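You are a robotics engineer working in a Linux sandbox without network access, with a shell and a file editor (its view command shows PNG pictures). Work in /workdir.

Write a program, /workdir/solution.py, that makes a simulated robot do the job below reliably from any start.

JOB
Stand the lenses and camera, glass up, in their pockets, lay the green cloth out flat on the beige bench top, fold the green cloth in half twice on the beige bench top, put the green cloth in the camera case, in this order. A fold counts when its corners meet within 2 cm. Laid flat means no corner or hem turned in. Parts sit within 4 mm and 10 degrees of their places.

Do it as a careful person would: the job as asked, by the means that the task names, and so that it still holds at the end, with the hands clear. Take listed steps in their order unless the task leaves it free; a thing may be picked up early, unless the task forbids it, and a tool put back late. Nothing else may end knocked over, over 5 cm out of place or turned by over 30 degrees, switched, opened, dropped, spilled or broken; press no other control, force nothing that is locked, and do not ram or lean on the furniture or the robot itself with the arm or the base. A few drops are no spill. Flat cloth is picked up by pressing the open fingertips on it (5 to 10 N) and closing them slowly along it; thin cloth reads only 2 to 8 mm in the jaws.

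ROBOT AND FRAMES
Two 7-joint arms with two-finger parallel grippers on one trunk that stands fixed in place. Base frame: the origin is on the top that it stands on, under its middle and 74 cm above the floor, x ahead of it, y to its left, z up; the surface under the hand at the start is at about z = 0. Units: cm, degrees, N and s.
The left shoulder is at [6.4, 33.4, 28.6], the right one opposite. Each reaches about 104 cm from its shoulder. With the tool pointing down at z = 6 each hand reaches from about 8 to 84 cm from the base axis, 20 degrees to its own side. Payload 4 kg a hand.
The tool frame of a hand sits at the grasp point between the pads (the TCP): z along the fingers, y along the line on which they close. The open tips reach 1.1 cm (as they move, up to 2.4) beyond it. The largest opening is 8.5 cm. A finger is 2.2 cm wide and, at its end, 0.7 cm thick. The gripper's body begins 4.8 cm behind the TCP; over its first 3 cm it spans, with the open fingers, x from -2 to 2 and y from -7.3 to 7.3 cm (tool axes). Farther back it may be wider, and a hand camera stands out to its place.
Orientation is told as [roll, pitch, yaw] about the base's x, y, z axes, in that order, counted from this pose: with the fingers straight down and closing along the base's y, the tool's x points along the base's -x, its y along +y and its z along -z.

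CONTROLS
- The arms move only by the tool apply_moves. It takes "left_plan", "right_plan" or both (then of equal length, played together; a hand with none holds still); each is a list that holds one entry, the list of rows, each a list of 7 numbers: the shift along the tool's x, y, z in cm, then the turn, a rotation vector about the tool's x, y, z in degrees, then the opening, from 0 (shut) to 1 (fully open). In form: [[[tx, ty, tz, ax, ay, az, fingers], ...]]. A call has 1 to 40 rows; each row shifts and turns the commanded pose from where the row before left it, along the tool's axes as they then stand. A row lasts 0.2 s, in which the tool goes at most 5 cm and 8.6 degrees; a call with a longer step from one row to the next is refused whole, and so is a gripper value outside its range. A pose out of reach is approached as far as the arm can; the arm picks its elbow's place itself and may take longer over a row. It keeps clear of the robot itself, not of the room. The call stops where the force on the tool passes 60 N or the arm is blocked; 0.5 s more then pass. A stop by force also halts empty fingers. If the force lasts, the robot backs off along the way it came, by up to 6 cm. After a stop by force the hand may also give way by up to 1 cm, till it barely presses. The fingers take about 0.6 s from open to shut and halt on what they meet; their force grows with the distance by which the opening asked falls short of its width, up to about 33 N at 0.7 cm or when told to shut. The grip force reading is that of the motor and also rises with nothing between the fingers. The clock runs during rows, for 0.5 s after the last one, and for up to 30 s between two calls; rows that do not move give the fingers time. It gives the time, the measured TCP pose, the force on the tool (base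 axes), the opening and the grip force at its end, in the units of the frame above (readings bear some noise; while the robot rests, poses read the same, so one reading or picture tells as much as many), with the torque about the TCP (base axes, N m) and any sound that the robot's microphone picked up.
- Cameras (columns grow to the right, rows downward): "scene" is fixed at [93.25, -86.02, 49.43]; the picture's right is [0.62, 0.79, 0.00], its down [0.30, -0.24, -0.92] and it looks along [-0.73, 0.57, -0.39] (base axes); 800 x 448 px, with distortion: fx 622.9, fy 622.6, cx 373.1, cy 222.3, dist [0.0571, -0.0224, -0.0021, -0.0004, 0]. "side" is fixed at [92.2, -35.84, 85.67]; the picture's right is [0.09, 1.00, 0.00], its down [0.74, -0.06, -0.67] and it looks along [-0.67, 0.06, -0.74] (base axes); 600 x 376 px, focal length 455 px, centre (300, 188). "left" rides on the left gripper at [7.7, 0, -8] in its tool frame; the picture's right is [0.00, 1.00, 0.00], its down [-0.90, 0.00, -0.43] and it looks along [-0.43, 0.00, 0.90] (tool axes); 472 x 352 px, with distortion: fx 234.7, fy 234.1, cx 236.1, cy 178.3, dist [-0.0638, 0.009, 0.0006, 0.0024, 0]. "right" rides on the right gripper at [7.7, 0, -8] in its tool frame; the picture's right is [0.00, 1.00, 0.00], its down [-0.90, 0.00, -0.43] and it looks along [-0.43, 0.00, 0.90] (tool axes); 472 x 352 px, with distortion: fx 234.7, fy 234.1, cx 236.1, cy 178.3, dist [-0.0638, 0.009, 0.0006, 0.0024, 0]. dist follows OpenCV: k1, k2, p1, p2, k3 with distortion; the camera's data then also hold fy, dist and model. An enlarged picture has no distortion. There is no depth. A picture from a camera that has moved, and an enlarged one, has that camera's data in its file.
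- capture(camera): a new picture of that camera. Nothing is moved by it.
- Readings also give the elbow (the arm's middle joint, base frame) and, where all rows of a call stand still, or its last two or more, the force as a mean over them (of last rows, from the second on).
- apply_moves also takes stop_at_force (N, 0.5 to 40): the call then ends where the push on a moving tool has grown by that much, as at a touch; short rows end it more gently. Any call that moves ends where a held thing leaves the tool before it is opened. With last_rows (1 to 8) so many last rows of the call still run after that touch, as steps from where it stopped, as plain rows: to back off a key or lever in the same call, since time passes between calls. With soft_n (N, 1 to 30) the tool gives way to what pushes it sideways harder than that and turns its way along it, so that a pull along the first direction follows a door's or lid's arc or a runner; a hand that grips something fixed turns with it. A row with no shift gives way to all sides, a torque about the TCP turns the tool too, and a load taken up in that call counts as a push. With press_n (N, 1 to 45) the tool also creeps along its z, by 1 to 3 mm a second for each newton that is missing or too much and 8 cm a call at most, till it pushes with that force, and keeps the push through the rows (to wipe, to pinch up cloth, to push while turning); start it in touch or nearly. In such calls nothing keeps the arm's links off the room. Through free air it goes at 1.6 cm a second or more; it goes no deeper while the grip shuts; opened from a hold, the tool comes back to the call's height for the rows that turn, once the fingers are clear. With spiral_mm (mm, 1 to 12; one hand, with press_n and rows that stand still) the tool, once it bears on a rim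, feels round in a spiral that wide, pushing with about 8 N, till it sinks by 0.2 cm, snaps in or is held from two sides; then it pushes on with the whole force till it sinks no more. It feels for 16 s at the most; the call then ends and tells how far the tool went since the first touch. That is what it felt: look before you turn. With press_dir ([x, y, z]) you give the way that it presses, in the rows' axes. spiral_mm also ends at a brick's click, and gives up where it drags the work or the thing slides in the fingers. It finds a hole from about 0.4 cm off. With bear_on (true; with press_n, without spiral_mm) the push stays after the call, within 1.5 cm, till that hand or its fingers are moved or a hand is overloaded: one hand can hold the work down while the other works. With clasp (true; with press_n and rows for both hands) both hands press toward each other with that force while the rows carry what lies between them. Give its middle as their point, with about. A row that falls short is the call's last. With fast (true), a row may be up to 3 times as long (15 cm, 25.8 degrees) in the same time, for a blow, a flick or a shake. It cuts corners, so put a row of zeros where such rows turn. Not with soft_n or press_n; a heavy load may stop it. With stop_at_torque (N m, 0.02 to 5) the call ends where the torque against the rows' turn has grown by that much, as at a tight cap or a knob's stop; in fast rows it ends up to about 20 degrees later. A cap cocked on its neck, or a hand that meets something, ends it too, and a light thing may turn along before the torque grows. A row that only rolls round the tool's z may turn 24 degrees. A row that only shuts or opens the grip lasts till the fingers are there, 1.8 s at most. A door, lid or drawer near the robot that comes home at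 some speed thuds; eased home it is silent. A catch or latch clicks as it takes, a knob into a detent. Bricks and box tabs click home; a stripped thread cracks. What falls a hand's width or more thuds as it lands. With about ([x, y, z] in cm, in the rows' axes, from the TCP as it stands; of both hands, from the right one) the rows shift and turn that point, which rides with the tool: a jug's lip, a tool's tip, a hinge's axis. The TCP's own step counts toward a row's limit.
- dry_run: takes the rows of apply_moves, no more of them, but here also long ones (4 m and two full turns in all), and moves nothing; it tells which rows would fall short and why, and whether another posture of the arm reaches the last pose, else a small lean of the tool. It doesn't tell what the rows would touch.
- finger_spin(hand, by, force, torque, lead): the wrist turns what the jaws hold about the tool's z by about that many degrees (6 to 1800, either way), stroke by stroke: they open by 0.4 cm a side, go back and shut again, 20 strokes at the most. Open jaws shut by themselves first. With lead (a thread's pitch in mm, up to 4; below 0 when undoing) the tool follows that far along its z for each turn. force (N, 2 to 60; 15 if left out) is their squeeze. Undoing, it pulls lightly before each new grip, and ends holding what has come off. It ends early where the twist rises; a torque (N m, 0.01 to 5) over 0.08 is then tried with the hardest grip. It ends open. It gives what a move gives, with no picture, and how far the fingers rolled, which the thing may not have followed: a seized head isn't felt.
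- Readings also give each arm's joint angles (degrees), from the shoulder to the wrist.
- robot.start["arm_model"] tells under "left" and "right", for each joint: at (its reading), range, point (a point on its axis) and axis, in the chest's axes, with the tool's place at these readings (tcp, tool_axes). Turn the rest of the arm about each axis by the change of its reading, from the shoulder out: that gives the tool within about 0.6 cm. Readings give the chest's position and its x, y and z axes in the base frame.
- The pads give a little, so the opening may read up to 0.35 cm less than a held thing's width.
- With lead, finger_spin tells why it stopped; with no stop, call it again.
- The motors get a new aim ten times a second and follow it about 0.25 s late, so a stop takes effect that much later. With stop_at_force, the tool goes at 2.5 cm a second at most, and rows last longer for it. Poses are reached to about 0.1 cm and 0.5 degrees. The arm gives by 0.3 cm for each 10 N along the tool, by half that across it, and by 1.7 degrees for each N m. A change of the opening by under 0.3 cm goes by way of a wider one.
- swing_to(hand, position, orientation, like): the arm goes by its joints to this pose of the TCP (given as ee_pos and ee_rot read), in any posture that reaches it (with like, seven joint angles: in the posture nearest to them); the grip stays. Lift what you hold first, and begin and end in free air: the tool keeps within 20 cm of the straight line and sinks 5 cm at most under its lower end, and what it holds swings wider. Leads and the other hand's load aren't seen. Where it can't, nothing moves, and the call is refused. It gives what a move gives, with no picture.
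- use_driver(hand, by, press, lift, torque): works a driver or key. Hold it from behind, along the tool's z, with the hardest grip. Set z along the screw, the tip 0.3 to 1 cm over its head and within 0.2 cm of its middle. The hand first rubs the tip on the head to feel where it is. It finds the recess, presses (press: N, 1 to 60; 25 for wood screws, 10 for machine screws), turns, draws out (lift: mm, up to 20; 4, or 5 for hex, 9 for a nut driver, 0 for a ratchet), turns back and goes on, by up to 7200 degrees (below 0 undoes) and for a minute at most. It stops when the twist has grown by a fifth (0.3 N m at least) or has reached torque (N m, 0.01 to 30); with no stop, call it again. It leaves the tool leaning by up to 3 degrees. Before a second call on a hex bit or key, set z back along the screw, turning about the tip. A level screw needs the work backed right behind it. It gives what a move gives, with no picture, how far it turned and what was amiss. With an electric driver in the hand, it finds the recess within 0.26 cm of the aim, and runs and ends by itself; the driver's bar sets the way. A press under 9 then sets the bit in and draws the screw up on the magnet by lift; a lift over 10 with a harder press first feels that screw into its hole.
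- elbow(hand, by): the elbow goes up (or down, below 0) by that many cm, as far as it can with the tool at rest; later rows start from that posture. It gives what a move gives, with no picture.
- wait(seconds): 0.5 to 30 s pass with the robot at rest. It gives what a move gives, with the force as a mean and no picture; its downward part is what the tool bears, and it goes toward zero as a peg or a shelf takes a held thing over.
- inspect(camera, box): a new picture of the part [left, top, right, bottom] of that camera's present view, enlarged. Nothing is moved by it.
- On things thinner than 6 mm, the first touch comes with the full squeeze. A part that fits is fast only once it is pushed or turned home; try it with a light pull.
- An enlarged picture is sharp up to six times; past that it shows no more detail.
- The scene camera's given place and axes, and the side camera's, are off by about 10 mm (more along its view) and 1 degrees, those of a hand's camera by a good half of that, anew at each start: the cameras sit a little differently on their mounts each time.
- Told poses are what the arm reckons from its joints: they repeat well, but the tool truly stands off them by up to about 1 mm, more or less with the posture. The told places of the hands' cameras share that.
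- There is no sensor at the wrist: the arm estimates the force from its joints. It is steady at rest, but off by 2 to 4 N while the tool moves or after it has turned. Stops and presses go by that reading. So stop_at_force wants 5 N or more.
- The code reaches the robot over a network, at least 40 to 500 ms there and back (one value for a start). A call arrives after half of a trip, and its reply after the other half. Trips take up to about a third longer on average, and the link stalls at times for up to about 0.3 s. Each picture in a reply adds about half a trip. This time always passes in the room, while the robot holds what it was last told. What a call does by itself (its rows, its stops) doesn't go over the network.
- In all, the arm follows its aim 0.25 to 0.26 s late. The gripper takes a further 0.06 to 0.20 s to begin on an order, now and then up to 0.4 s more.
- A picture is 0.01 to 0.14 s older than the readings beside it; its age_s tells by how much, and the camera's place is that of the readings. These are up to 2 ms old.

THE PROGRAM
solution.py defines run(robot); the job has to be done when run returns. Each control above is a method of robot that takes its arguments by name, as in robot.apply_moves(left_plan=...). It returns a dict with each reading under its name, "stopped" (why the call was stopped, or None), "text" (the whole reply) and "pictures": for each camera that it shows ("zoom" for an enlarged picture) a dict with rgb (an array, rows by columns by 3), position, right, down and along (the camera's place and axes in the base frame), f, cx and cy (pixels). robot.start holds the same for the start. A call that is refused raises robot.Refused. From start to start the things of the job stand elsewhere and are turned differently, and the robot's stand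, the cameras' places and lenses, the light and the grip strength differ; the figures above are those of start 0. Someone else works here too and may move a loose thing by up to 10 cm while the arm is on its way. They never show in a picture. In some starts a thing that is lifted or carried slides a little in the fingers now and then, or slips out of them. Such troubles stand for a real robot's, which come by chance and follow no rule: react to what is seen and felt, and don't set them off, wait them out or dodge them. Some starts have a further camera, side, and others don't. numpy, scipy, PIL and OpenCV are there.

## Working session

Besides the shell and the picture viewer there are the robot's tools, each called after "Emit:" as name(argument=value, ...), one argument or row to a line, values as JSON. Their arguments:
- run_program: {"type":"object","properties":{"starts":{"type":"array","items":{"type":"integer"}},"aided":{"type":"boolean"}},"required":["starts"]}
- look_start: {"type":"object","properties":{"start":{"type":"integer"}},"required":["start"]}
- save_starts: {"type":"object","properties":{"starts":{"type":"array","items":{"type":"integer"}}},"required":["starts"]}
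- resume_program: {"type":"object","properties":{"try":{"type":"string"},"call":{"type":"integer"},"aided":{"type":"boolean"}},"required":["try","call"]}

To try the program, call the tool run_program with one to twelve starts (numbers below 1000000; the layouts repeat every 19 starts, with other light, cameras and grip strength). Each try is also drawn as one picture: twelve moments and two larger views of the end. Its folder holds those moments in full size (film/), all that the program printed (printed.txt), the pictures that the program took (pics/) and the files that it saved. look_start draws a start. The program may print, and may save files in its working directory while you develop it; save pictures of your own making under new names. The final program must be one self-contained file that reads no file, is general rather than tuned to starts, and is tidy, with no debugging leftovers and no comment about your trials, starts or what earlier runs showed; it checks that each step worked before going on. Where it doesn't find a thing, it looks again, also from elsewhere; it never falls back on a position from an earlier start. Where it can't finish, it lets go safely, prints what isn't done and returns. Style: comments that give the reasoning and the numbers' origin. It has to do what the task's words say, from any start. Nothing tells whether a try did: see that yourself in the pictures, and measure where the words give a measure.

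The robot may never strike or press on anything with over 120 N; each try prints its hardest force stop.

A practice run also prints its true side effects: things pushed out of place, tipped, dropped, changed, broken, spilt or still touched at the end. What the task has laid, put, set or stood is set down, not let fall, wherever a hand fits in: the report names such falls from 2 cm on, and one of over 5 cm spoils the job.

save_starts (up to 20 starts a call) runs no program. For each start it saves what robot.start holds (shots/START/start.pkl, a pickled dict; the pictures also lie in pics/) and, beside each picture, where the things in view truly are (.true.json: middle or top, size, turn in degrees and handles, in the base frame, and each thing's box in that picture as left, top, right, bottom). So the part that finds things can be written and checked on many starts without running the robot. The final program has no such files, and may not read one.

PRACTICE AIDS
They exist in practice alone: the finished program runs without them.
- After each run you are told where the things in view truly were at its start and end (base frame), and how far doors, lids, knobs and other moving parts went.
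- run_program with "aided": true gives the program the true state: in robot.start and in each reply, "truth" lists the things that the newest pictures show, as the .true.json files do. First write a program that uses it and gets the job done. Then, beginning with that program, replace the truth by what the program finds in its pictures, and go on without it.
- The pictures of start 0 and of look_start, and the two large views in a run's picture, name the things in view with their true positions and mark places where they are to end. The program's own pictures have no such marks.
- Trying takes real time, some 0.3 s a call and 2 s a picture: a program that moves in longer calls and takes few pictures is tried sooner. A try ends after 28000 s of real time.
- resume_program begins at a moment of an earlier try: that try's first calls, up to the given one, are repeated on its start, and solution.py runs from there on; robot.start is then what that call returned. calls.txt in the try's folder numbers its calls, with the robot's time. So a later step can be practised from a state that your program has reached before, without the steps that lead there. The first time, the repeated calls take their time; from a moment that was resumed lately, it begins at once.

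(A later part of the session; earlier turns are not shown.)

```bash
cd /workdir; cat src/h_cloth.py | head -330
```

```text
# ---------------------------------------------------------------- spreading and folding the cloth

CLOTH = 35.1  # its side, measured lying flat
NEAR_LEFT, NEAR_RIGHT, FAR_RIGHT, FAR_LEFT = range(4)
UNTIDY, FLAT, HALVED, QUARTERED, PACKED = range(5)


class Folding:
    """Lays the cloth flat, folds it twice and puts it in the case.

    All of it is done by one move: hang the cloth in front of the bench and draw it in over the
    edge. What hangs is pulled straight by its own weight, so nothing can turn under."""

    CORNER_BITE, HEM_BITE, R1, R2, T_BITE, T_DROP, SWERVE, ROUNDS, LEFT_YAW = 2.4, 2.2, 3.5, 6.5, 3.2, 0.3, -50, 14, 125

    def __init__(self, scene):
        self.scene, self.rig, self.fingers = scene, scene.rig, Fingers(scene)
        # The work is done to the right of the board, where both arms reach.
        self.board_y = scene.case.board.to_base([0, Case.BOARD[0][1], 0])[1]
        self.left_y = min(self.board_y - 3.5, -17)
        self.middle = np.array([25, scene.case.origin[1] - 60, 0])  # where to look first
        self.edge_x = None
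        self.stage = UNTIDY

    def run(self):
        """Looks at the cloth and does the step that is due, over and over."""
        tries = 0  # at this stage; after two, the cloth is shaken out afresh
        for _ in range(self.ROUNDS):
            try:
                self.put_down()
                self.edge_x = self.edge_x or self.find_edge()
                outline = self.survey()
                stage = self.judge(outline)
                tries, self.stage = 1 + tries * (stage == self.stage), stage
                if stage == PACKED:
                    return
                if stage > UNTIDY and tries < 3:
                    (self.halve, self.quarter, self.pack)[stage - FLAT](outline)
                elif self.nearly_flat(outline) and tries < 3:
                    self.lay_again(outline)
                else:
                    self.stage, tries = UNTIDY, 0
                    self.shake_out(outline)
            except Trouble as trouble:
                print(f"Looking again: {trouble}.")

    def find_edge(self):
        self.make_room()
        for x, y in ((50, -20), (58, -12), (44, -26)):
            spot = np.array([x, self.left_y + y, 0])
            edge_x = front_edge(self.scene.look_at("right", spot, 44), spot[1])
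            if edge_x:
                return edge_x
        raise Trouble("the bench's front edge isn't to be seen")

    def make_room(self):
        self.scene.travel("left", (np.array([40, max(self.left_y, self.middle[1]) + 32, 30]), tool_axes(150)))

    def see(self, hand, middle, distance):
        """The outline in a picture from above that is about square to the bench, or None."""
        twist = wrap(180 - easy_yaw(hand, middle)) if hand == "right" else 0
        view = self.scene.look_at(hand, middle, distance, twist=twist)
        rim = cloth_rim(view)
        return None if rim is None else Outline(view, rim, self.scene.case.height(Outline(view, rim).middle) + 0.15)

    def survey(self):
        """The whole outline, wherever on the bench the cloth is."""
        distance = (47, 40, 30, 30)[self.stage]
        for first in [self.middle] + [np.array([35, self.board_y + y, 0]) for y in (-20, -50, 10)]:
            self.middle = first
            for _ in range(3):
                self.make_room()
                outline = self.see("right", self.middle - (1.5, 0, 0), distance)
                distance = 47
                if outline is None:
                    break
                off, self.middle = length(outline.middle - self.middle), outline.middle
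                if not outline.cut_off and off < 6:
                    return outline
        raise Trouble("the cloth isn't to be seen")

    def judge(self, outline):
        """The stage that the outline shows: the next one, still the same, or else UNTIDY."""
        corners, gaps = outline.corners()
        sides = length(corners - np.roll(corners, -1, axis=0))
        on_bench = corners[:, 0].max() < self.edge_x + 0.7 and corners[:, 1].max() < self.board_y + 0.5
        # Its top is up to 1.5 cm over the floor, so at the wall it shows 0.6 cm beyond it.
        in_case = within(self.scene.case.to_own(outline.points), *Case.BAY, 0.6).all()
        for stage in (self.stage + 1, self.stage):
            # Corners that miss each other by the 2 cm allowed add 1 cm across the fold and 2 cm along it.
            wanted, slack = {UNTIDY: (0, 0), FLAT: (35.3, 1.3), HALVED: ((35.5, 17.4), (1.7, 1.4)),
                             QUARTERED: (18.1, 1.5), PACKED: (18.1, 1.8)}[stage]
            if (np.all(abs(sides.reshape(2, 2) - wanted) < slack) and (in_case if stage == PACKED else on_bench)
                    and max(*gaps, outline.waviness(corners)) < (1.3 if stage == FLAT else 1.8)):
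                return stage
        return UNTIDY

    def nearly_flat(self, outline):
        """Whether the far hem lies straight from corner to corner."""
        corners, gaps = outline.corners()
        return (outline.area > 0.7 * CLOTH ** 2 and gaps[[FAR_LEFT, FAR_RIGHT]].max() < 2
                and abs(length(corners[FAR_LEFT] - corners[FAR_RIGHT]) - CLOTH) < 1.7)

    def routes(self, tips, hang, end, swerve=0, over=0):
        """For each hand the places that its fingertips pass from tips on, each with the bearing in
        which the cloth is to trail: straight up, so that nothing is dragged askew; out, till after
        three steps it hangs, hang cm long, in front of the bench; and in, till the left one is at end.
        The way bends by swerve degrees at its end, and passes over something over cm high."""
        line = at_height(tips[1] - tips[0], 0)
        skew = wrap(bearing(line) + 90)
        x, y, z = end
        aside = 0.08 * swerve  # so that the hand on the inside of the curve doesn't back up
        lifted = at_height(tips[0], min(hang + 4, 20))
        out = np.array([self.edge_x + 5, y + aside, hang + 4 + over])
        steps = [(lifted, skew), ((lifted + out) / 2, skew / 2), (out, 0),
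                 (at_height(out, min(0.45 * hang, 12) + over), 0), ((self.edge_x, out[1], 5 + over), 0)]
        if swerve:
            steps += [((x - 1, out[1], 3.5), 0), ((x - 2, y + 0.8 * aside, 3.2), swerve / 3),
                      ((x - 1.6, y + 0.4 * aside, 3.0), swerve / 1.5), (end, swerve)]
        else:
            steps += [((x + 6, y, 3.5 + over), 0), ((x + 3, y, z + 1.2), 0), (end, 0)]
        return {hand: [(left + k * length(line) * heading(trail - 90), trail) for left, trail in steps]
                for k, hand in enumerate(HANDS)}

    def draw_in(self, outline, pinches, widths, *way):
        """Makes these pinches, the left hand's first, and takes the cloth along the routes for that
        way. Both hands move as one piece and lean only as the cloth can bend: it keeps any shear."""
        fingers = self.fingers
        routes = self.routes([pinch.spot for pinch in pinches], *way)
        fingers.take(outline, {
            hand: pinch._replace(route=[(place, trail - route[0][1]) for place, trail in (*route[:3:2], route[-1])])
            for pinch, (hand, route) in zip(pinches, routes.items())}, widths)
        ways = {hand: [(place, turn(UP, trail - route[0][1]) @ self.rig.pose(hand)[1], trail) for place, trail in route]
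                for hand, route in self.routes(list(map(fingers.tip, HANDS)), *way).items()}
        fingers.carry({hand: steps[:1] for hand, steps in ways.items()}, speed=12, rest=1)
        self.hanging()
        fingers.carry({hand: steps[1:3] for hand, steps in ways.items()}, rest=2)
        self.hanging()
        fingers.carry({hand: steps[3:] for hand, steps in ways.items()})

    def stretch_and_lay(self, yaws, hang, span):
        """Hangs what the hands hold in front of the bench, with the tools at these yaws, pulls it
        taut, to this span at most, and draws it in."""
        fingers = self.fingers

        def ways(tips, steps):
            return {hand: [(place, tool_axes(yaw + trail)) for place, trail in route[steps]]
                    for yaw, (hand, route) in zip(yaws, self.routes(tips, hang, self.corner_goal("left")).items())}

        fingers.carry(ways(list(map(fingers.tip, HANDS)), slice(3)), rest=2)
        left = fingers.tip("left")
        self.rig.move({"right": [easy_pose("right", left - (0, span, 0), tool_axes(yaws[1]))]},
                      speed=2.5, stop_at_force=8)
        print("stretched", length(fingers.tip("right") - fingers.tip("left")) - 0.8)
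        self.hanging()
        fingers.carry(ways([left, fingers.tip("right") + (0, 0.8, 0)], slice(3, None)))

    def hanging(self):
        pass

    def take_first(self, hand, outline, pinches):
        """Makes the first of these pinches that the hand can get at, a little askew if need be."""
        for wanted in pinches:
            edge = wanted.spot - wanted.at_edge * (wanted.opening - 1.4) * heading(wanted.way)
            options = [wanted._replace(spot=edge + turn(UP, off) @ (wanted.spot - edge), way=wanted.way + off)
                       for off in (0, 20, -20, 40, -40)]
            costs = [abs(pinch.way - wanted.way) / 4 + self.fingers.plan({hand: pinch})[0] for pinch in options]
            if min(costs) < 60 and edge[0] < self.edge_x - 1:
                return self.fingers.take(outline, {hand: options[np.argmin(costs)]})
        raise Trouble("the cloth can't be got at")

    def shake_out(self, outline):
        """Gets two neighbouring corners into the hands and lays the cloth out.

        Hung from a point of its hem, its lowest point is a corner. Hung from both, its lowest point
        is a neighbour of that corner."""
        fingers = self.fingers
        tips = sorted(outline.tips(), key=lambda tip: tip.angle / 10 - length(tip.place - outline.middle)
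                      - 0.3 * tip.place[0])
        pinches = [edge_pinch(tip.place, tip.inward, 3.0) for tip in tips if tip.place[1] < self.board_y - 3]
        if outline.area > min(450, 0.8 * np.prod(cv2.minAreaRect(outline.points[:, :2].astype(np.float32))[1])):
            # It lies spread or folded. A low ridge takes the top layer alone; and it is made well
            # off a corner, since hung from two opposite ones, the others hang together.
            hems = [outline.beside(tip.place, along) for along in (12, -12)
                    for tip in sorted(tips, key=lambda tip: tip.place @ heading(135))]
            pinches = [ridge_pinch(hem.place + 4 * heading(hem.inward), hem.inward + 90, 3.2) for hem in hems]
        self.take_first("right", outline, pinches + [ridge_pinch((outline.middle + tip.place) / 2, 90, 5.0) for tip in tips])

        tail, outline = self.trail()
        self.take_first("left", outline, [edge_pinch(tail.place, tail.inward, self.CORNER_BITE)])
        self.stretch_and_lay((180, 150), 31, 40)
        fingers.release(["right"], 2.5 * heading(180))

        self.middle = np.array([40, self.left_y - CLOTH / 2, 0])
        outline = self.see("right", self.middle + (2, -3, 0), 38)
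        if outline is None:
            raise Trouble("the cloth isn't to be seen")
        apex = max(outline.tips(180), key=lambda tip: tip.place[0] - tip.angle / 20)
        print("apex", apex, length(apex.place - fingers.tip("left")))
        if apex.angle > 125 or not 26 < length(apex.place - fingers.tip("left")) < CLOTH + 1:
            raise Trouble("the lowest point wasn't the next corner")
        self.take_first("right", outline, [edge_pinch(apex.place, apex.inward, self.CORNER_BITE,
                                                      [(self.corner_goal("right"), wrap(180 - apex.inward))])])
        # Either hem of the left corner may lead to the right hand; this yaw is a quarter turn from both.
        self.stretch_and_lay((self.LEFT_YAW, 90), CLOTH - 2, CLOTH - 3)
        self.smooth_out()

    def trail(self):
        """Draws what the right hand holds over the bench's edge; gives its tail's tip and the outline."""
        fingers, y = self.fingers, self.left_y - 7
        start, axes = fingers.tip("right"), tool_axes(165)
        # It hangs up to 47 cm long, its corners up to 10 cm off the plumb line.
        out = self.edge_x + 11
        fingers.carry({"right": [((max(start[0], 34), start[1] + np.clip(y - start[1], -5, 5), 33), axes),
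                                 ((48, y, 49), axes), ((out, y, 48), axes)]}, speed=20, rest=2)
        self.hanging()
        fingers.carry({"right": [((out, y, 18), axes), ((33, y, 16), axes)]}, speed=20)
        self.middle = np.array([40, y - 5, 0])
        for z in (19, 25, 31):
            fingers.carry({"right": [((24, y - 14, z), axes)]})
            outline = self.see("left", np.array([46, y - 3, 0]), 34)
            if outline is not None:
                tail = max(outline.tips(180), key=lambda tip: tip.place @ heading(15) - tip.angle / 20)
                print("tail", tail)
                if tail.place[0] < self.edge_x - 5:
                    return tail, outline
        raise Trouble("the cloth's tail isn't to be seen")

    def corner_goal(self, hand):
        """Where a hand brings its corner for the cloth to lie 1.5 cm inside the bench's edge."""
        y = self.left_y - 2 - (hand == "right") * (CLOTH - 4)
        return np.array([self.edge_x - 1.5 - CLOTH + 1.6, y, 1.8])

    def smooth_out(self):
        self.fingers.release(HANDS, 2.5 * heading(180), smooth=True)
        self.middle = np.array([self.edge_x - 2 - CLOTH / 2, self.left_y - CLOTH / 2, 0])

    def lay_again(self, outline):
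        """Lays the cloth out by its far hem, which the last laying left straight."""
        corners, gaps = outline.corners()
        hem = corners[FAR_RIGHT] - corners[FAR_LEFT]
        # The fingers keep off a corner or side that is turned in, or they would crease it so.
        insets = 1.8 + np.maximum(1.4 * gaps - 0.7, 0) + max(CLOTH - 0.7 - length(hem), 0)
        pinches = [edge_pinch(outline.beside(corners[k] + side * insets[k] * unit(hem)).place, bearing(hem) - 90,
                              self.HEM_BITE) for k, side in ((FAR_LEFT, 1), (FAR_RIGHT, -1))]
        self.draw_in(outline, pinches, ANY_LAYERS, CLOTH - self.HEM_BITE - 1,
                     (self.edge_x - 1.5 - CLOTH + self.HEM_BITE, self.left_y - insets[FAR_LEFT], 1.8))
        self.smooth_out()

    def fold(self, outline, sides, pivot, opening, widths, end_x, swerve=0):
        """Lifts the line between the middles of these two sides, the left hand's first. Both halves
        then hang from it, corner to corner, and are laid down together.

        The cloth keeps the shear that it lies with, so the line is turned most of the way toward
        square to the sides, about the point that lies the share pivot along it."""
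        ends = sides.mean(axis=1)
        line = ends[1] - ends[0]
        across = unit((sides[:, 1] - sides[:, 0]).sum(axis=0))
        ends -= 0.7 * (line @ across) * np.outer((-pivot, 1 - pivot), across)
        along = unit(ends[1] - ends[0])
        pinches = [ridge_pinch(end + ((outline.beside(end).place - end) @ along + inset) * along, bearing(along) + 90, opening)
                   for end, inset in zip(ends, (2.2, -2.2))]
        self.draw_in(outline, pinches, widths, (CLOTH - opening) / 2, (end_x, self.left_y - 1.5, 1.8), swerve)
        self.middle = at_height(sum(map(self.fingers.tip, HANDS)) / 2 + (CLOTH / 4 - opening / 2) * heading(swerve), 0)
        self.fingers.release(HANDS, (2 + opening / 7) * heading(180 + swerve))

    def halve(self, outline):
        sides = outline.corners()[0][[[NEAR_LEFT, FAR_LEFT], [NEAR_RIGHT, FAR_RIGHT]], :]
        self.fold(outline, sides, 0.5, self.R1, ANY_LAYERS, self.edge_x - 14, self.SWERVE)

    def quarter(self, outline):
        sides = outline.corners()[0][[[NEAR_RIGHT, NEAR_LEFT], [FAR_RIGHT, FAR_LEFT]], :]
        self.fold(outline, sides, 1.0, self.R2, FOUR_LAYERS, self.edge_x - 18)

    def pack(self, outline):
        """Lifts the folded cloth by its last fold and draws it into the case over the rim."""
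        scene = self.scene
        scene.measure_case("left")
        bay = scene.case.to_base([*np.mean(Case.BAY, axis=0), Case.BAY_Z])
        left, right = outline.corners()[0][:2]
        half = length(right - left) / 2 - 2.1
        pinches = [edge_pinch(outline.beside((left + right) / 2 + side * half * unit(left - right)).place,
                              bearing(right - left) + 90, self.T_BITE, drop=self.T_DROP) for side in (1, -1)]
        self.draw_in(outline, pinches, FOUR_LAYERS, CLOTH / 2 - 2, bay + (self.T_BITE - CLOTH / 4 - 0.6, half, 2), 0, 3)
        self.middle = at_height(bay, 0)
        self.fingers.release(HANDS, 0)

    def put_down(self):
        """If a step was broken off: takes an empty hand out of the way, brings what is still held over
        the work place, and lets go of it."""
        fingers, rig = self.fingers, self.rig
        tips = {hand: fingers.tip(hand) for hand in HANDS if fingers.holds(hand)}
        for hand in HANDS:
            if hand not in tips and (tips or fingers.tip(hand)[2] < 6):
                rig.move({hand: [(*easy_pose(hand, fingers.tip(hand) + (0, SIDE[hand] * aside, 6), rig.pose(hand)[1]), 4.0)
                                 for aside in (0, 10)]})
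        if tips and max(tip[2] for tip in tips.values()) > 3.5:
            x, y, z = np.max(list(tips.values()), axis=0)
            aside = min(self.left_y - (4 if len(tips) == 2 else 10) - y, 0)
            rig.move({hand: [easy_pose(hand, at_height(tip + (to_x - x, aside, 0), height), rig.pose(hand)[1])
                             for to_x, height in ((x, max(z, 8)), (40, max(z, 25)), (32, 3))]
                      for hand, tip in tips.items()}, speed=15)
        if tips:
            fingers.release(tips, 2.5 * heading(180))
```

```bash
cd /workdir; cat src/h_cloth.py | tail -n +331; cat src/i_main.py
```

```text
# ---------------------------------------------------------------- the job

def attempt(step, times=2):
    """Runs a step, and again if it meets trouble. Tells whether it got through."""
    for _ in range(times):
        try:
            step()
            return True
        except Trouble as trouble:
            print(f"Trouble: {trouble}.")
    return False


def run(robot):
    rig = Rig(robot)
    scene = Scene(rig)
    if not attempt(scene.get_bearings):
        print("Nothing is done: the case wasn't found.")
        return
    stowing, folding = Stowing(scene), Folding(scene)
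    stowing.run()
    attempt(lambda: let_go(rig))
    if all(map(scene.seated, SHAPES)):
        folding.run()
        attempt(folding.put_down)
        attempt(lambda: scene.park("left"))
        attempt(lambda: scene.check_pockets("right"))
        stowing.run()  # in case a part has been knocked since
        attempt(lambda: let_go(rig))
    for hand in HANDS:
        attempt(lambda: scene.park(hand))
    undone = [f"standing the {name} in its pocket" for name in SHAPES if not scene.seated(name)]
    undone += ["laying the cloth flat", "the first fold", "the second fold", "putting the cloth in the case"][folding.stage:]
    print("Not done: " + "; ".join(undone) + "." if undone else "All done.")
```

```bash
cd /workdir; cat src/d_clothsee.py src/e_scene.py
```

```text
# ---------------------------------------------------------------- seeing the cloth

def greenness(view):
    """About 0 on bench, case and robot, 0.2 to 0.4 on the cloth; shadows don't change it."""
    red, green, blue = np.moveaxis((view.smooth - 6) / (view.bench_colour() - 6), 2, 0)
    return np.minimum((green - red) / (green + red), 3 * (green - blue) / (green + blue) + 0.08)


OUTLINE_STEP = 0.2
Tip = collections.namedtuple("Tip", "place inward angle")


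def cloth_rim(view):
    """The pixels round the largest green patch, or None."""
    green = cv2.resize(greenness(view), None, fx=2, fy=2)
    mask = cv2.morphologyEx((green > 0.075).astype(np.uint8), cv2.MORPH_OPEN, np.ones((3, 3)))
    mask = cv2.morphologyEx(mask, cv2.MORPH_CLOSE, np.ones((5, 5)))  # the sheen on a crease is grey
    count, labels = cv2.connectedComponents(mask)
    sure = np.bincount(labels[green > 0.18], minlength=count)
    sure[0] = 0
    if sure.max() < 600:
        return None
    rims, _ = cv2.findContours((labels == sure.argmax()).astype(np.uint8), cv2.RETR_EXTERNAL,
                               cv2.CHAIN_APPROX_NONE)
    return max(rims, key=len)[:, 0] / 2 - 0.25


class Outline:
    """The outline of the lying cloth, anticlockwise, in the base frame."""

    def __init__(self, view, rim, z=0.15):
        self.view = view
        self.cut_off = bool(rim.min() < 1 or np.any(rim > view.size - 2))
        points = ndimage.gaussian_filter1d(view.on_plane(rim, z), 1.2, axis=0, mode="wrap")
        moments = cv2.moments(points[:, :2].astype(np.float32))
        self.area = moments["m00"]
        self.middle = np.array([moments["m10"] / self.area, moments["m01"] / self.area, 0])
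        if cv2.contourArea(points[:, :2].astype(np.float32), oriented=True) < 0:
            points = points[::-1]
        run = np.r_[0, np.cumsum(length(np.diff(points, axis=0)))]
        even = np.arange(0, run[-1], OUTLINE_STEP)
        self.points = np.c_[np.interp(even, run, points[:, 0]), np.interp(even, run, points[:, 1]),
                            np.zeros(len(even))]

    def angles(self, arm):
        """The inner angle at each point between the chords of that length, and its bisector."""
        steps = int(arm / OUTLINE_STEP)
        ahead, back = (np.roll(self.points, k, axis=0) - self.points for k in (-steps, steps))
        first = np.degrees(np.arctan2(ahead[:, 1], ahead[:, 0]))
        angle = (np.degrees(np.arctan2(back[:, 1], back[:, 0])) - first) % 360
        return angle, first + angle / 2

    def tips(self, bluntest=140):
        """The points that stick out."""
        wide, inward = self.angles(4.0)
        angle = (wide + self.angles(1.2)[0]) / 2
        least = ndimage.minimum_filter1d(angle, int(4.0 / OUTLINE_STEP), mode="wrap")
        return [Tip(self.points[k], inward[k], angle[k])
                for k in np.flatnonzero((angle == least) & (angle < bluntest))]

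    def beside(self, place, along=0.0):
        """The point that lies so far along the outline from the one nearest to a place."""
        k = (length(self.points - place).argmin() + round(along / OUTLINE_STEP)) % len(self.points)
        angle, inward = self.angles(2.0)
        return Tip(self.points[k], inward[k], angle[k])

    def shift_in(self, view, spot):
        """How far a closer view has the outline round a spot shifted: by the arms' errors, a few
        mm. Raises Trouble if it shows something else there."""
        grid = plane_grid(spot[:2] - 8, spot[:2] + 8, 0.1, 0.15)
        pixels = view.pixels(grid)
        usable = view.inside(pixels) & (sample(cv2.dilate(view.fingers(), np.ones((9, 9))), pixels) == 0)
        green = sample(greenness(view), pixels) > 0.075
        before = np.zeros(np.add(green.shape, 20), np.uint8)
        cv2.fillPoly(before, [np.round(160 * (self.points - grid[0, 0] + 1)[:, 1::-1]).astype(np.int32)], 1, shift=4)
        wrong = 0.01 * cv2.matchTemplate(before.astype(np.float32), green.astype(np.float32), cv2.TM_SQDIFF,
                                         mask=usable.astype(np.float32))  # in cm2
        shifts = -plane_grid((-1, -1), (1.05, 1.05), 0.1, 0)
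        best = np.unravel_index((wrong + 1.5 * length(shifts)).argmin(), wrong.shape)
        print("shift_in", shifts[best], wrong[best], 0.01 * usable.sum())
        if wrong[best] > 0.002 * usable.sum():
            raise Trouble("the cloth isn't where it was")
        return shifts[best]

    def corners(self):
        """The four corners of a cloth that lies about square to the bench: near left, near right,
        far right, far left. Each is where its two hems would meet; also gives how far the cloth
        stays from that point, which is more than a few mm if the corner is turned in."""
        (_, _), _, slant = cv2.minAreaRect(self.points[:, :2].astype(np.float32))
        slant = (slant + 68) % 90 - 68
        stretch = np.arange(2.5 / OUTLINE_STEP, 9.0 / OUTLINE_STEP).astype(int)
        corners = []
        for diagonal in (135, 225, 315, 45):
            tip = np.argmax(self.points @ heading(slant + diagonal))
            normals, offsets = [], []
            for way in (-1, 1):
                hem = self.points[(tip + way * stretch) % len(self.points), :2]
                normals.append(np.linalg.svd(hem - hem.mean(axis=0))[2][1])
                offsets.append(normals[-1] @ hem.mean(axis=0))
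            corners.append(at_height(np.linalg.lstsq(normals, offsets, rcond=None)[0], 0))
        corners = np.array(corners)
        return corners, length(corners[:, None] - self.points).min(axis=1)

    def waviness(self, corners):
        """How far the outline strays from the straight lines between these corners."""
        polygon = corners[:, :2].astype(np.float32)
        return max(abs(cv2.pointPolygonTest(polygon, (x, y), True)) for x, y, _ in self.points[::3])


def front_edge(view, y):
    """The x at which the pale bench ends and the darker floor shows, or None."""
    grid = plane_grid((45, y - 25), (75, y + 25), 0.2, 0)
    pixels = view.pixels(grid)
    blue = np.log(sample(view.smooth, pixels)[..., 2])
    usable = view.inside(pixels) & (sample(ndimage.maximum_filter(greenness(view), 5), pixels) < 0.075)
    usable = usable[:-6] & usable[6:]
    drop = ((blue[:-6] - blue[6:]) * usable).sum(axis=1) / np.maximum(usable.sum(axis=1), 120)
    return grid[drop.argmax() + 3, 0, 0] if drop.max() > 0.2 else None


# ---------------------------------------------------------------- what stands where

class Relief:
    """The heights of everything on the bench, on a raster."""

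    LOW, HIGH, STEP = np.array([-15.0, -100.0]), np.array([95.0, 100.0]), 0.2

    def __init__(self, case, parts):
        grid = plane_grid(self.LOW, self.HIGH, self.STEP, 0)
        self.heights = case.height(grid).astype(np.float32)
        for part in sorted(parts, key=lambda part: np.vstack(part.bodies())[:, 2].max()):
            corners = np.vstack(part.bodies())
            cv2.fillConvexPoly(self.heights, cv2.convexHull(self.cells(corners)[:, ::-1].copy()),
                               corners[:, 2].max())
        self.wall_y = case.board.origin[1] + 63  # on the left, at the bench's end
        self.widened = {}

    def cells(self, points):
        cells = np.round((points[..., :2] - self.LOW) / self.STEP).astype(np.int32)
        return np.clip(cells, 0, np.array(self.heights.shape, np.int32) - 1)

    def room(self, points, margin):
        """How far the lowest of these points is above whatever stands within margin of it."""
        if margin not in self.widened:
            size = 2 * round(margin / self.STEP) + 1
            self.widened[margin] = cv2.dilate(self.heights,
                                              cv2.getStructuringElement(cv2.MORPH_ELLIPSE, (size, size)))
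        return (points[:, 2] - self.widened[margin][tuple(self.cells(points).T)]).min()

    def cramped(self, points):
        """Whether any of these points comes near the wall, the trunk or an arm's column."""
        columns = np.array([np.zeros(3), *map(shoulder, HANDS)])
        return points[:, 1].max() > self.wall_y - 3 or length((points[:, None] - columns)[..., :2]).min() < 8


def posed(points, pose):
    return pose[0] + points @ pose[1].T


def raised(pose, by):
    return pose[0] + by * UP, pose[1]


def low_way(hand, start, end, points, relief, spare):
    """Poses from start to above end, just so high that these points, which ride with the tool,
    pass spare cm over and beside everything. The way bends round the arm's own column."""
    poses = between(hand, start, end, np.linspace(0, 1, 41))
    spokes = np.array([at_height(p - WRIST * axes[:, 2] - shoulder(hand), 0) for p, axes in poses])
    lack = np.maximum(min(length(spokes[0]), length(spokes[-1]), 32) - length(spokes), 0)
    poses = [(p + push, axes) for (p, axes), push in zip(poses, lack[:, None] * unit(spokes))]
    needed = [pose[0][2] + spare - relief.room(posed(points, pose), spare) for pose in poses]
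    level = max((z for z, (p, _) in zip(needed, poses) if z > p[2]), default=0)
    return [(at_height(p, max(p[2], z)), axes)
            for z, (p, axes) in zip([level] * 6 + needed[-1:], poses[::8] + poses[-1:])]


class Scene:
    """What is known of the bench, and the ways across it."""

    def __init__(self, rig):
        self.rig = rig
        self.case = None
        self.parts = {}

    def relief(self, without=None):
        return Relief(self.case, [part for name, part in self.parts.items() if name != without])

    def travel(self, hand, pose, opening=FULL_OPENING):
        """Takes the empty hand to a pose, or as far above it as clears everything by 1.6 cm."""
        rig = self.rig
        if length(rig.pose(hand)[0] - pose[0]) + length(turn_between(rig.pose(hand)[1], pose[1])) < 1:
            return
        points = np.vstack([hand_skin(opening), hand_skin(round(rig.width(hand), 1))])
        relief = self.relief()
        p, axes = rig.pose(hand)
        way = [(p, axes)]
        if axes[2, 0] > 0.5 and axes[:, 2] @ unit(at_height(p - shoulder(hand), 0)) > 0.6:
            # A wrist that is bent back comes forward the way it went.
            way += low_way(hand, way[0], easy_pose(hand, p, tool_axes(easy_yaw(hand, p))), points, relief, 1.6)
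        way += low_way(hand, way[-1], pose, points, relief, 1.6)
        rig.glide({hand: way[1:2] + [(*step, opening) for step in way[2:]]}, rest=1)
        rig.raise_elbow(hand)

    def park(self, hand):
        """Takes a hand to its own side, out of the other's way and sight."""
        y = self.case.origin[1]
        p = np.array([33, max(y + 50, 40) if hand == "left" else min(y - 45, -35), 36.0])
        self.travel(hand, (p, tool_axes(easy_yaw(hand, p))))

    def look_at(self, hand, target, distance, slant=0.0, toward=0.0, twist=0.0, points=None):
        self.travel(hand, viewpoint(hand, target, distance, slant, toward, twist))
        return self.rig.look(hand, points)

    def get_bearings(self):
        """Unwinds the wrists, finds the case, and calibrates each hand's camera on its foam."""
        rig = self.rig
        rig.swing("right", np.array([40, -45, 40.0]), tool_axes(180))
        rig.swing("left", np.array([43, 12, 40.0]), tool_axes(180))
        self.case = self.search_case("left")
        for hand in ("right", "left"):
            self.park(OTHER[hand])
            for _ in range(3):
                if self.calibrate(hand):
                    break
                self.case = self.search_case(hand)
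            else:
                raise Trouble(f"the {hand} camera's pictures of the case don't agree")

    def search_case(self, hand):
        first = 12 if self.case is None else self.case.origin[1]
        for y in (first, first - 15, first + 15):
            self.rig.glide({hand: [easy_pose(hand, np.array([43, y, 37.6]), tool_axes(180))]}, rest=1)
            case = find_case(self.rig.look(hand))
            if case:
                return case
        raise Trouble("the case isn't to be seen")

    def calibrate(self, hand):
        rig, strip = self.rig, self.case.strip()
        outward = bearing(strip.mean(axis=0) - shoulder(hand))
        views, pad_views = [], []
        for way in ((25, 22, outward + 90, -70), (34, 0, 0, 0), (25, 22, outward - 90, 70)):
            self.travel(hand, viewpoint(hand, strip.mean(axis=0), *way), 4.0)
            views.append(rig.look(hand, strip))
            pad_views.append(rig.look(hand, posed(box_points([0, 0, 0.5], [1.2, 3.8, 2.0]), rig.pose(hand))))
        rig.mount[hand][:] = 0
        case, share = fit_case(views, [find_strip(view, self.case) for view in views],
                               mounts=[rig.mount[hand]], pad_views=pad_views)
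        print("calibrated", hand, case.pose, share, rig.mount[hand])
        if share < 0.6:
            rig.mount[hand][:] = 0
            return False
        self.case = case
        return True

    def seat(self, name):
        """The part as it stands in its pocket."""
        return Part(name, self.case.pocket(name) + SHAPES[name][1] / 2 * UP, self.case.axes)

    def seated(self, name):
        """Whether the part was last seen in its pocket, inside the job's 4 mm and 10 degrees."""
        part = self.parts.get(name)
        return part is not None and length(part.middle - self.seat(name).middle) < 0.35 and part.tilt < 8

    def follow_case(self, case):
        """Takes a new measure of the case; what sits in its pockets has gone along."""
        seated = list(filter(self.seated, SHAPES))
        case.board = self.case.board
        self.case = case
        self.parts.update({name: self.seat(name) for name in seated})

    def measure_case(self, hand):
        """Finds the case again from above, also if it was moved. The grip stays."""
        rig = self.rig
        for enough in (0.87, 0.8, 0.7):  # the long sides alone make up 0.77
            strip = self.case.strip()
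            self.travel(hand, viewpoint(hand, strip.mean(axis=0), 27, 15, 180), rig.opening[hand])
            view = rig.look(hand, strip)
            case, share = max((fit_case([view], [guess], self.parts.values())
                               for guess in (self.case, find_strip(view, self.case))), key=lambda fit: fit[1])
            print("case", case.pose, share)
            if share > enough:
                return self.follow_case(case)
            self.follow_case(self.search_case(hand))
        raise Trouble("the pockets aren't to be seen")

    def check_pockets(self, hand):
        """Measures the parts believed to be in their pockets, and forgets those that aren't there."""
        self.rig.move({hand: [(*raised(self.rig.pose(hand), 2), FULL_OPENING)]})
        self.measure_case(hand)
        for name in list(filter(self.seated, SHAPES)):
            seat = self.seat(name)
            view = self.rig.look(hand, box_points(seat.middle + UP, 3.0))
            # Held upright and at the seat's height, one that leans or stands high shows off to one side.
            self.parts[name], share = refit_part(
                seat, view, self.hiding(view, seat),
                lambda part: 10 * np.r_[part.middle[2] - seat.middle[2], 2 * part.axis[:2]],
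                all_round(0.15), (0.15, 0.12))
            print("pocket", name, self.parts[name].middle - seat.middle, self.parts[name].tilt, share)
            if share < 0.72 or not self.seated(name):
                del self.parts[name]

    def hiding(self, view, part):
        """A mask of where the fingers, nearer parts or a pocket's walls hide this part."""
        distance = length(part.middle - view.eye)
        mask = view.fingers() | view.cover(
            body for other in self.parts.values() for body in other.bodies()
            if other.name != part.name and length(other.middle - view.eye) < distance)
        if within(self.case.to_own(part.middle), *Case.FOAM):
            points = part.to_base(1.15 * skin(part.name, 0.3)[0])
            if points[:, 2].min() < Case.FOAM_Z - 1:
                mask |= 1 - view.cover([points[points[:, 2] > Case.FOAM_Z + 0.3]])
        return mask
```

```bash
cd /workdir; cat dev/hook.py dev/resbase.py dev/exp10.py dev/b.sh dev/sum.py dev/u14.py dev/dv.py
```

```text
# ---- dev instrumentation
import time as _t, pickle as _pk
np.set_printoptions(precision=2,suppress=True,linewidth=200)
_T0=_t.time(); _N=[0]; _TR={}; _V=[0]
def log(*a):
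    with open('log.txt','a') as f: f.write(' '.join(str(x) for x in a)+'\n')
print=log
_call=Rig.call
def _c(self,name,**k):
    try: r=_call(self,name,**k)
    except Trouble as e:
        log('   ! REFUSED',e); raise
    _N[0]+=1
    for t in r.get('truth',[]):
        if 'centre' in t: _TR[t['name']]=t
    if name not in('capture','inspect','dry_run'):
        hs=[h for h in HANDS if h+'_plan' in k or k.get('hand')==h]
        log('   #%d %.0fs/%.0f %s'%(_N[0],self.state['clock'],_t.time()-_T0,name[:5]),*['%s %s F%s w%.2f g%.0f el%s'%(h[0],np.round(self.pose(h)[0],2),np.round(self.force(h)),self.width(h),self.state[h+'_gripper_force'],np.round(self.state[h+'_elbow'])) for h in hs],(r['stopped'] or '')[:110],*[l for l in r['text'].split('\n') if not l.startswith(('left','right','clock','chest','stopped'))])
    return r
Rig.call=_c
_look=Rig.look
def _l(self,hand,points=None):
    v=_look(self,hand,points); _V[0]+=1; v.n=_V[0]
    pic=dict(next(iter(self.state['pictures'].values())))
    cv2.imwrite('v%03d.png'%v.n,pic.pop('rgb')[:,:,::-1])
    with open('views.pkl','ab') as f: _pk.dump(dict(n=v.n,pic=pic,hand=hand,pose={h:self.pose(h) for h in HANDS},width={h:self.width(h) for h in HANDS},mount=self.mount[hand].copy(),truth=dict(_TR),call=_N[0]),f)
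    log('   view',v.n,hand,'#%d'%_N[0])
    return v
Rig.look=_l
def snap(rig,cam='side'):
    if cam in rig.robot.start['pictures']: rig.call('capture',camera=cam)
def cl():
    t=_TR.get('green cloth')
    if t: log('CLOTH',t['own_corners'],t['top_z'],t['lies_open'],{k:v for k,v in t.items() if k not in('name','centre','corners','own_corners','top_z','lies_open')} or '')
    return t
_LAY={0: [27.1, -67.5], 1: [28.1, -77.1], 2: [24.6, -73.0], 3: [23.2, -37.6], 4: [26.1, -71.9], 5: [21.8, -78.6], 6: [28.1, -74.6], 7: [28.6, -42.7], 8: [22.5, -44.7], 9: [24.8, -38.3], 10: [24.9, -75.2], 11: [27.0, -72.6], 12: [28.9, -43.8], 13: [28.2, -78.8], 14: [22.5, -39.7], 15: [24.3, -77.2], 16: [18.4, -73.6], 17: [23.0, -74.4], 18: [18.5, -43.6]}
def layout():
    c=_TR['green cloth']['centre'][:2]
    return min(_LAY,key=lambda k:length(np.subtract(_LAY[k],c)))

class _R:
    def __init__(s,robot): s._r=robot; s.start=dict(robot.start); s.Refused=robot.Refused
    def __getattr__(s,n): return getattr(s._r,n)
_FIX={}; _Z=[0]
def zoom(rig,p,half=20,cam=None,tag=''):
    cam=cam or 'scene'
    if cam not in _FIX:
        try: _FIX[cam]=rig.call('capture',camera=cam)['pictures'][cam]
        except Trouble: _FIX[cam]=None
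    c=_FIX[cam]
    if c is None: return
    d=np.asarray(p,float)-c['position']; z=d@c['along']; u=c['f']*(d@c['right'])/z+c['cx']; v=c['f']*(d@c['down'])/z+c['cy']; h=half*c['f']/z
    H,W=c['rgb'].shape[:2]; u=np.clip(u,h,W-h); v=np.clip(v,.7*h,H-.7*h)
    r=rig.call('inspect',camera=cam,box=[int(u-h),int(v-.7*h),int(u+h),int(v+.7*h)])
    _Z[0]+=1; cv2.imwrite('z%02d_%s.png'%(_Z[0],tag),r['pictures']['zoom']['rgb'][:,:,::-1]); log('   zoom',_Z[0],tag); cl()
def resumed(robot):
    key=np.r_[robot.start['right_ee_pos'],robot.start['left_ee_pos']]
    for t in robot.start.get('truth',[]):
        if 'centre' in t: _TR[t['name']]=t
    cc=_TR['green cloth']['centre']
    e=min(_RES,key=lambda e:length(key-e[2])+length(np.subtract(cc,e[5])))
    log('RESUMED',e[0],e[1],length(key-e[2]),length(np.subtract(cc,e[5]))); cl()
    r=_R(robot); r.start['pictures']=dict(robot.start['pictures']); r.start['pictures']['left']=robot.capture(camera='left')['pictures']['left']; _N[0]=e[1]+1
    rig=Rig(r); scene=Scene(rig); scene.case=Case(*e[4])
    for h in HANDS: rig.mount[h][:]=e[3][h]
    v=rig.first_view['right']
    return e[0],rig,scene,Outline(v,cloth_rim(v))
_run=run
def run(robot):
    import traceback
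    try: go(robot)
    except SystemExit: pass
    except Exception: log('EXC',traceback.format_exc())
def report(f,name,stage):
    f.stage=stage; o=f.survey(); t=cl(); c,g=o.corners(); k=np.array(t['own_corners'])
    D=np.sort(length(k[:,None]-k),axis=1)
    log('SURVEY',name,'->',f.judge(o),'miss %.1f'%(D[:,1].max() if stage==FLAT else D.max()),'area %.0f'%o.area,'gaps',g,'sides',length(c-np.roll(c,-1,0)),'wav %.2f'%o.waviness(c),c[:,:2].round(1).tolist())
    return o

_pinch=Fingers.pinch
def _rep(self,tag):
    self.rig.call('capture',camera='scene'); t=cl()
    log('HELD',tag,[self.tip(h).round(2).tolist() for h in HANDS])
def _p(self,pinches,poses):
    _pinch(self,pinches,poses)
    if Folding.last in('quarter','pack'): _rep(self,'pinch')
Fingers.pinch=_p
_F=Folding
class Folding(_F):
    ROUNDS=30; last='heap'; n=0
    def hanging(self):
        if self.last in('quarter','pack'):
            zoom(self.rig,sum(map(self.fingers.tip,HANDS))/2-7*UP,22,tag=self.last); log('HELD','hang',[self.fingers.tip(h).round(2).tolist() for h in HANDS])
        elif self.last=='halve': _rep(self.fingers,'hang')
    def judge(self,o):
        s=_F.judge(self,o); t=cl(); c,g=o.corners(); k=np.array(t['own_corners']); D=np.sort(length(k[:,None]-k),axis=1)
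        log('SURVEY',self.last,'->',s,'miss %.1f'%(D[:,1].max() if self.last=='halve' else D.max()),'area %.0f'%o.area,'gaps',g,'sides',length(c-np.roll(c,-1,0)),'wav %.2f'%o.waviness(c),c[:,:2].round(1).tolist())
        if self.last in('quarter','pack') and D.max()<7:
            z=1.3*(self.last=='pack'); q=at_height(c[FAR_RIGHT]+(-1,1,0),z); self.rig.look('right',box_points(at_height(o.middle,z),(11,11,0)))
            self.scene.look_at('right',q,20,45,135,points=q+circle(4.5,0,12))
            if self.last=='quarter' and D.max()<3: s=QUARTERED
        if s==PACKED: s=0; self.scene.check_pockets('right')
        T=_t.time()-_T0
        if T>4100 or s==0 and T>3200: raise SystemExit
        return s
    def pack(self,o):
        self.T_BITE=(2.0,2.5)[(layout0+self.n)%2]; self.n+=1; log('VARIANT',self.T_BITE); Folding.last='pack'; _F.pack(self,o)
def _w(n):
    def f(self,*a):
        Folding.last=n; return getattr(_F,n)(self,*a)
    setattr(Folding,n,f)
for n in 'shake_out lay_again halve quarter'.split(): _w(n)
def go(robot):
    global layout0
    for t in robot.start.get('truth',[]):
        if 'centre' in t: _TR[t['name']]=t
    layout0=int(robot.start['pictures']['left']['rgb'].sum())%2
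    _run(robot)
#!/bin/sh
cd /workdir; cat src/*.py dev/hook.py dev/resbase.py dev/exp$1.py > solution.py; shift; for a in "$@"; do echo "$a" >> solution.py; done; python3 -c "compile(open('solution.py').read(),'s','exec')"; date +%T
import sys,re,glob
for d in sorted(glob.glob(f'/workdir/runs/{sys.argv[1]}_start*'),key=lambda d:int(d.split('start')[1])):
    s=d.split('start')[1]
    if len(sys.argv)>2 and s not in sys.argv[2:]: continue
    out=[]; op=''
    for l in open(d+'/log.txt'):
        if l.startswith('VARIANT'): out.append(l[8:].strip()+' ::')
        if l.startswith('CLOTH'): op=l.split(']]')[1].split()[1]
        if l.startswith('Looking'): out.append('!'+l[15:48].strip())
        if l.startswith(('tail','apex')): out.append(l[0]+re.search(r'angle=np.float64\((\d+)',l)[1])
        if l.startswith('stretched'): out.append('s%.0f'%float(l.split()[1]))
        if l.startswith('regrip'): out.append('^')
        if l.startswith('pinch'): w=l.split(); out.append(w[1][0].upper()+('' if float(w[3])>14 else '(%d)'%float(w[3])) if float(w[2])>0.04 else w[1][0])
        if l.startswith('SURVEY'): w=l.split(); out.append(f'[{w[1][:4]}>{w[3]} {op}'+(' m'+w[5] if w[1] in('halve','quarter','pack','shift') else '')+']')
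        if l.startswith(('EXC','END')): out.append(l[:12].strip())
    print(s,' '.join(out))
import sys,glob,re,numpy as np
np.set_printoptions(precision=1,suppress=True,linewidth=200,sign=' ',floatmode='fixed')
what=sys.argv[2]
for d in sorted(glob.glob(f'/workdir/runs/{sys.argv[1]}_start*'),key=lambda d:int(d.split('start')[1])):
    s=d.split('start')[1]; order=None; buf=[]; W={}
    for l in open(d+'/log.txt'):
        if l.startswith('CLOTH'): k=np.array(eval(l[6:l.index(']]')+2]))
        if l.startswith('pinch'): W[l.split()[1][0]]=l.split()[2]
        if l.startswith('HELD'):
            a,b=np.array(eval(l[l.index('['):])); u=(b-a)/np.linalg.norm(b-a); q=k[order]-b; al=q@u; ac=np.linalg.norm(q-np.outer(al,u),axis=1)
            buf.append('      %-5s len %s along %s'%(l.split()[1],ac,al))
        if l.startswith('SURVEY'):
            w=l.split(); c=np.array(eval(l[l.rindex('[['):]))
            if w[3]=='1': order=[np.linalg.norm(k[:,:2]-q,axis=1).argmin() for q in c]; order=[order[i] for i in (3,0,1,2)]
            if w[1] in('halve','quarter','pack') and order is not None:
                u=c[1]-c[0]; u/=np.linalg.norm(u); M=np.array([u,[-u[1],u[0]]]).T; q=(k[order,:2]-c[1])@M
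                if w[1]=='halve': prev='halve top-bottom L %s R %s'%(q[0]-q[1],q[3]-q[2])
                else:
                    now='      laid  len %s along %s -> %s'%(q[:,1],q[:,0],w[5])
                    if w[1]==what: print(s,prev.strip(),W); print('\n'.join(buf[-3:]+[now]))
                    prev=now
            buf=[]
import sys,pickle,glob,os
sys.path.insert(0,'/workdir/dev')
for f in sorted(glob.glob('/workdir/src/*.py')): exec(compile(open(f).read(),f,'exec'))
from mont import mont
np.set_printoptions(precision=2,suppress=True,linewidth=200)
def views(run):
    run=glob.glob('/workdir/runs/'+run)[0]; out={}; M={h:np.zeros(6) for h in HANDS}
    with open(run+'/views.pkl','rb') as f:
        while 1:
            try: d=pickle.load(f)
            except EOFError: break
            d['pic']['rgb']=cv2.imread(run+'/v%03d.png'%d['n'])[:,:,::-1]
            M[d['hand']][:]=d['mount']
            v=View(d['pic'],M[d['hand']],d['pose'][d['hand']],d['width'][d['hand']]); v.d=d; v.n=d['n']; v.truth=d['truth']; out[d['n']]=v
    return out
S6=(3,4,6,7,8,9,10,13,15,16,17,18)
def cal6(s):
    V=views(f'006_start{s}'); cy=V[10].truth['camera case']['centre'][1]
    for ns,pv in (((18,19,21),20),((10,11,13),12)):
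        vs=[V[n] for n in ns]; c,e=fit_case(vs,[find_strip(v,Case(36.5,cy,0)) for v in vs],[V[pv].mount],[V[pv]])
    return V,c,e
def ortho(v,c,half,s=10,z=0,img=None):
    X,Y=np.meshgrid(np.arange(-half,half,1/s)+c[0],np.arange(-half,half,1/s)+c[1],indexing='ij')
    uv=v.pixels(np.dstack([X,Y,X*0+z])).astype(np.float32)
    return cv2.remap(v.rgb[:,:,::-1] if img is None else img,uv[...,0],uv[...,1],cv2.INTER_LINEAR)
def dots(im,uv,col=(0,0,255),k=1,r=1):
    for q in np.reshape(uv,(-1,2)):
        if np.all(np.abs(q)<3000): cv2.circle(im,tuple(np.round(((q+.5)*k-.5)*16).astype(int).tolist()),int(16*r),col,-1,cv2.LINE_AA,4)
```

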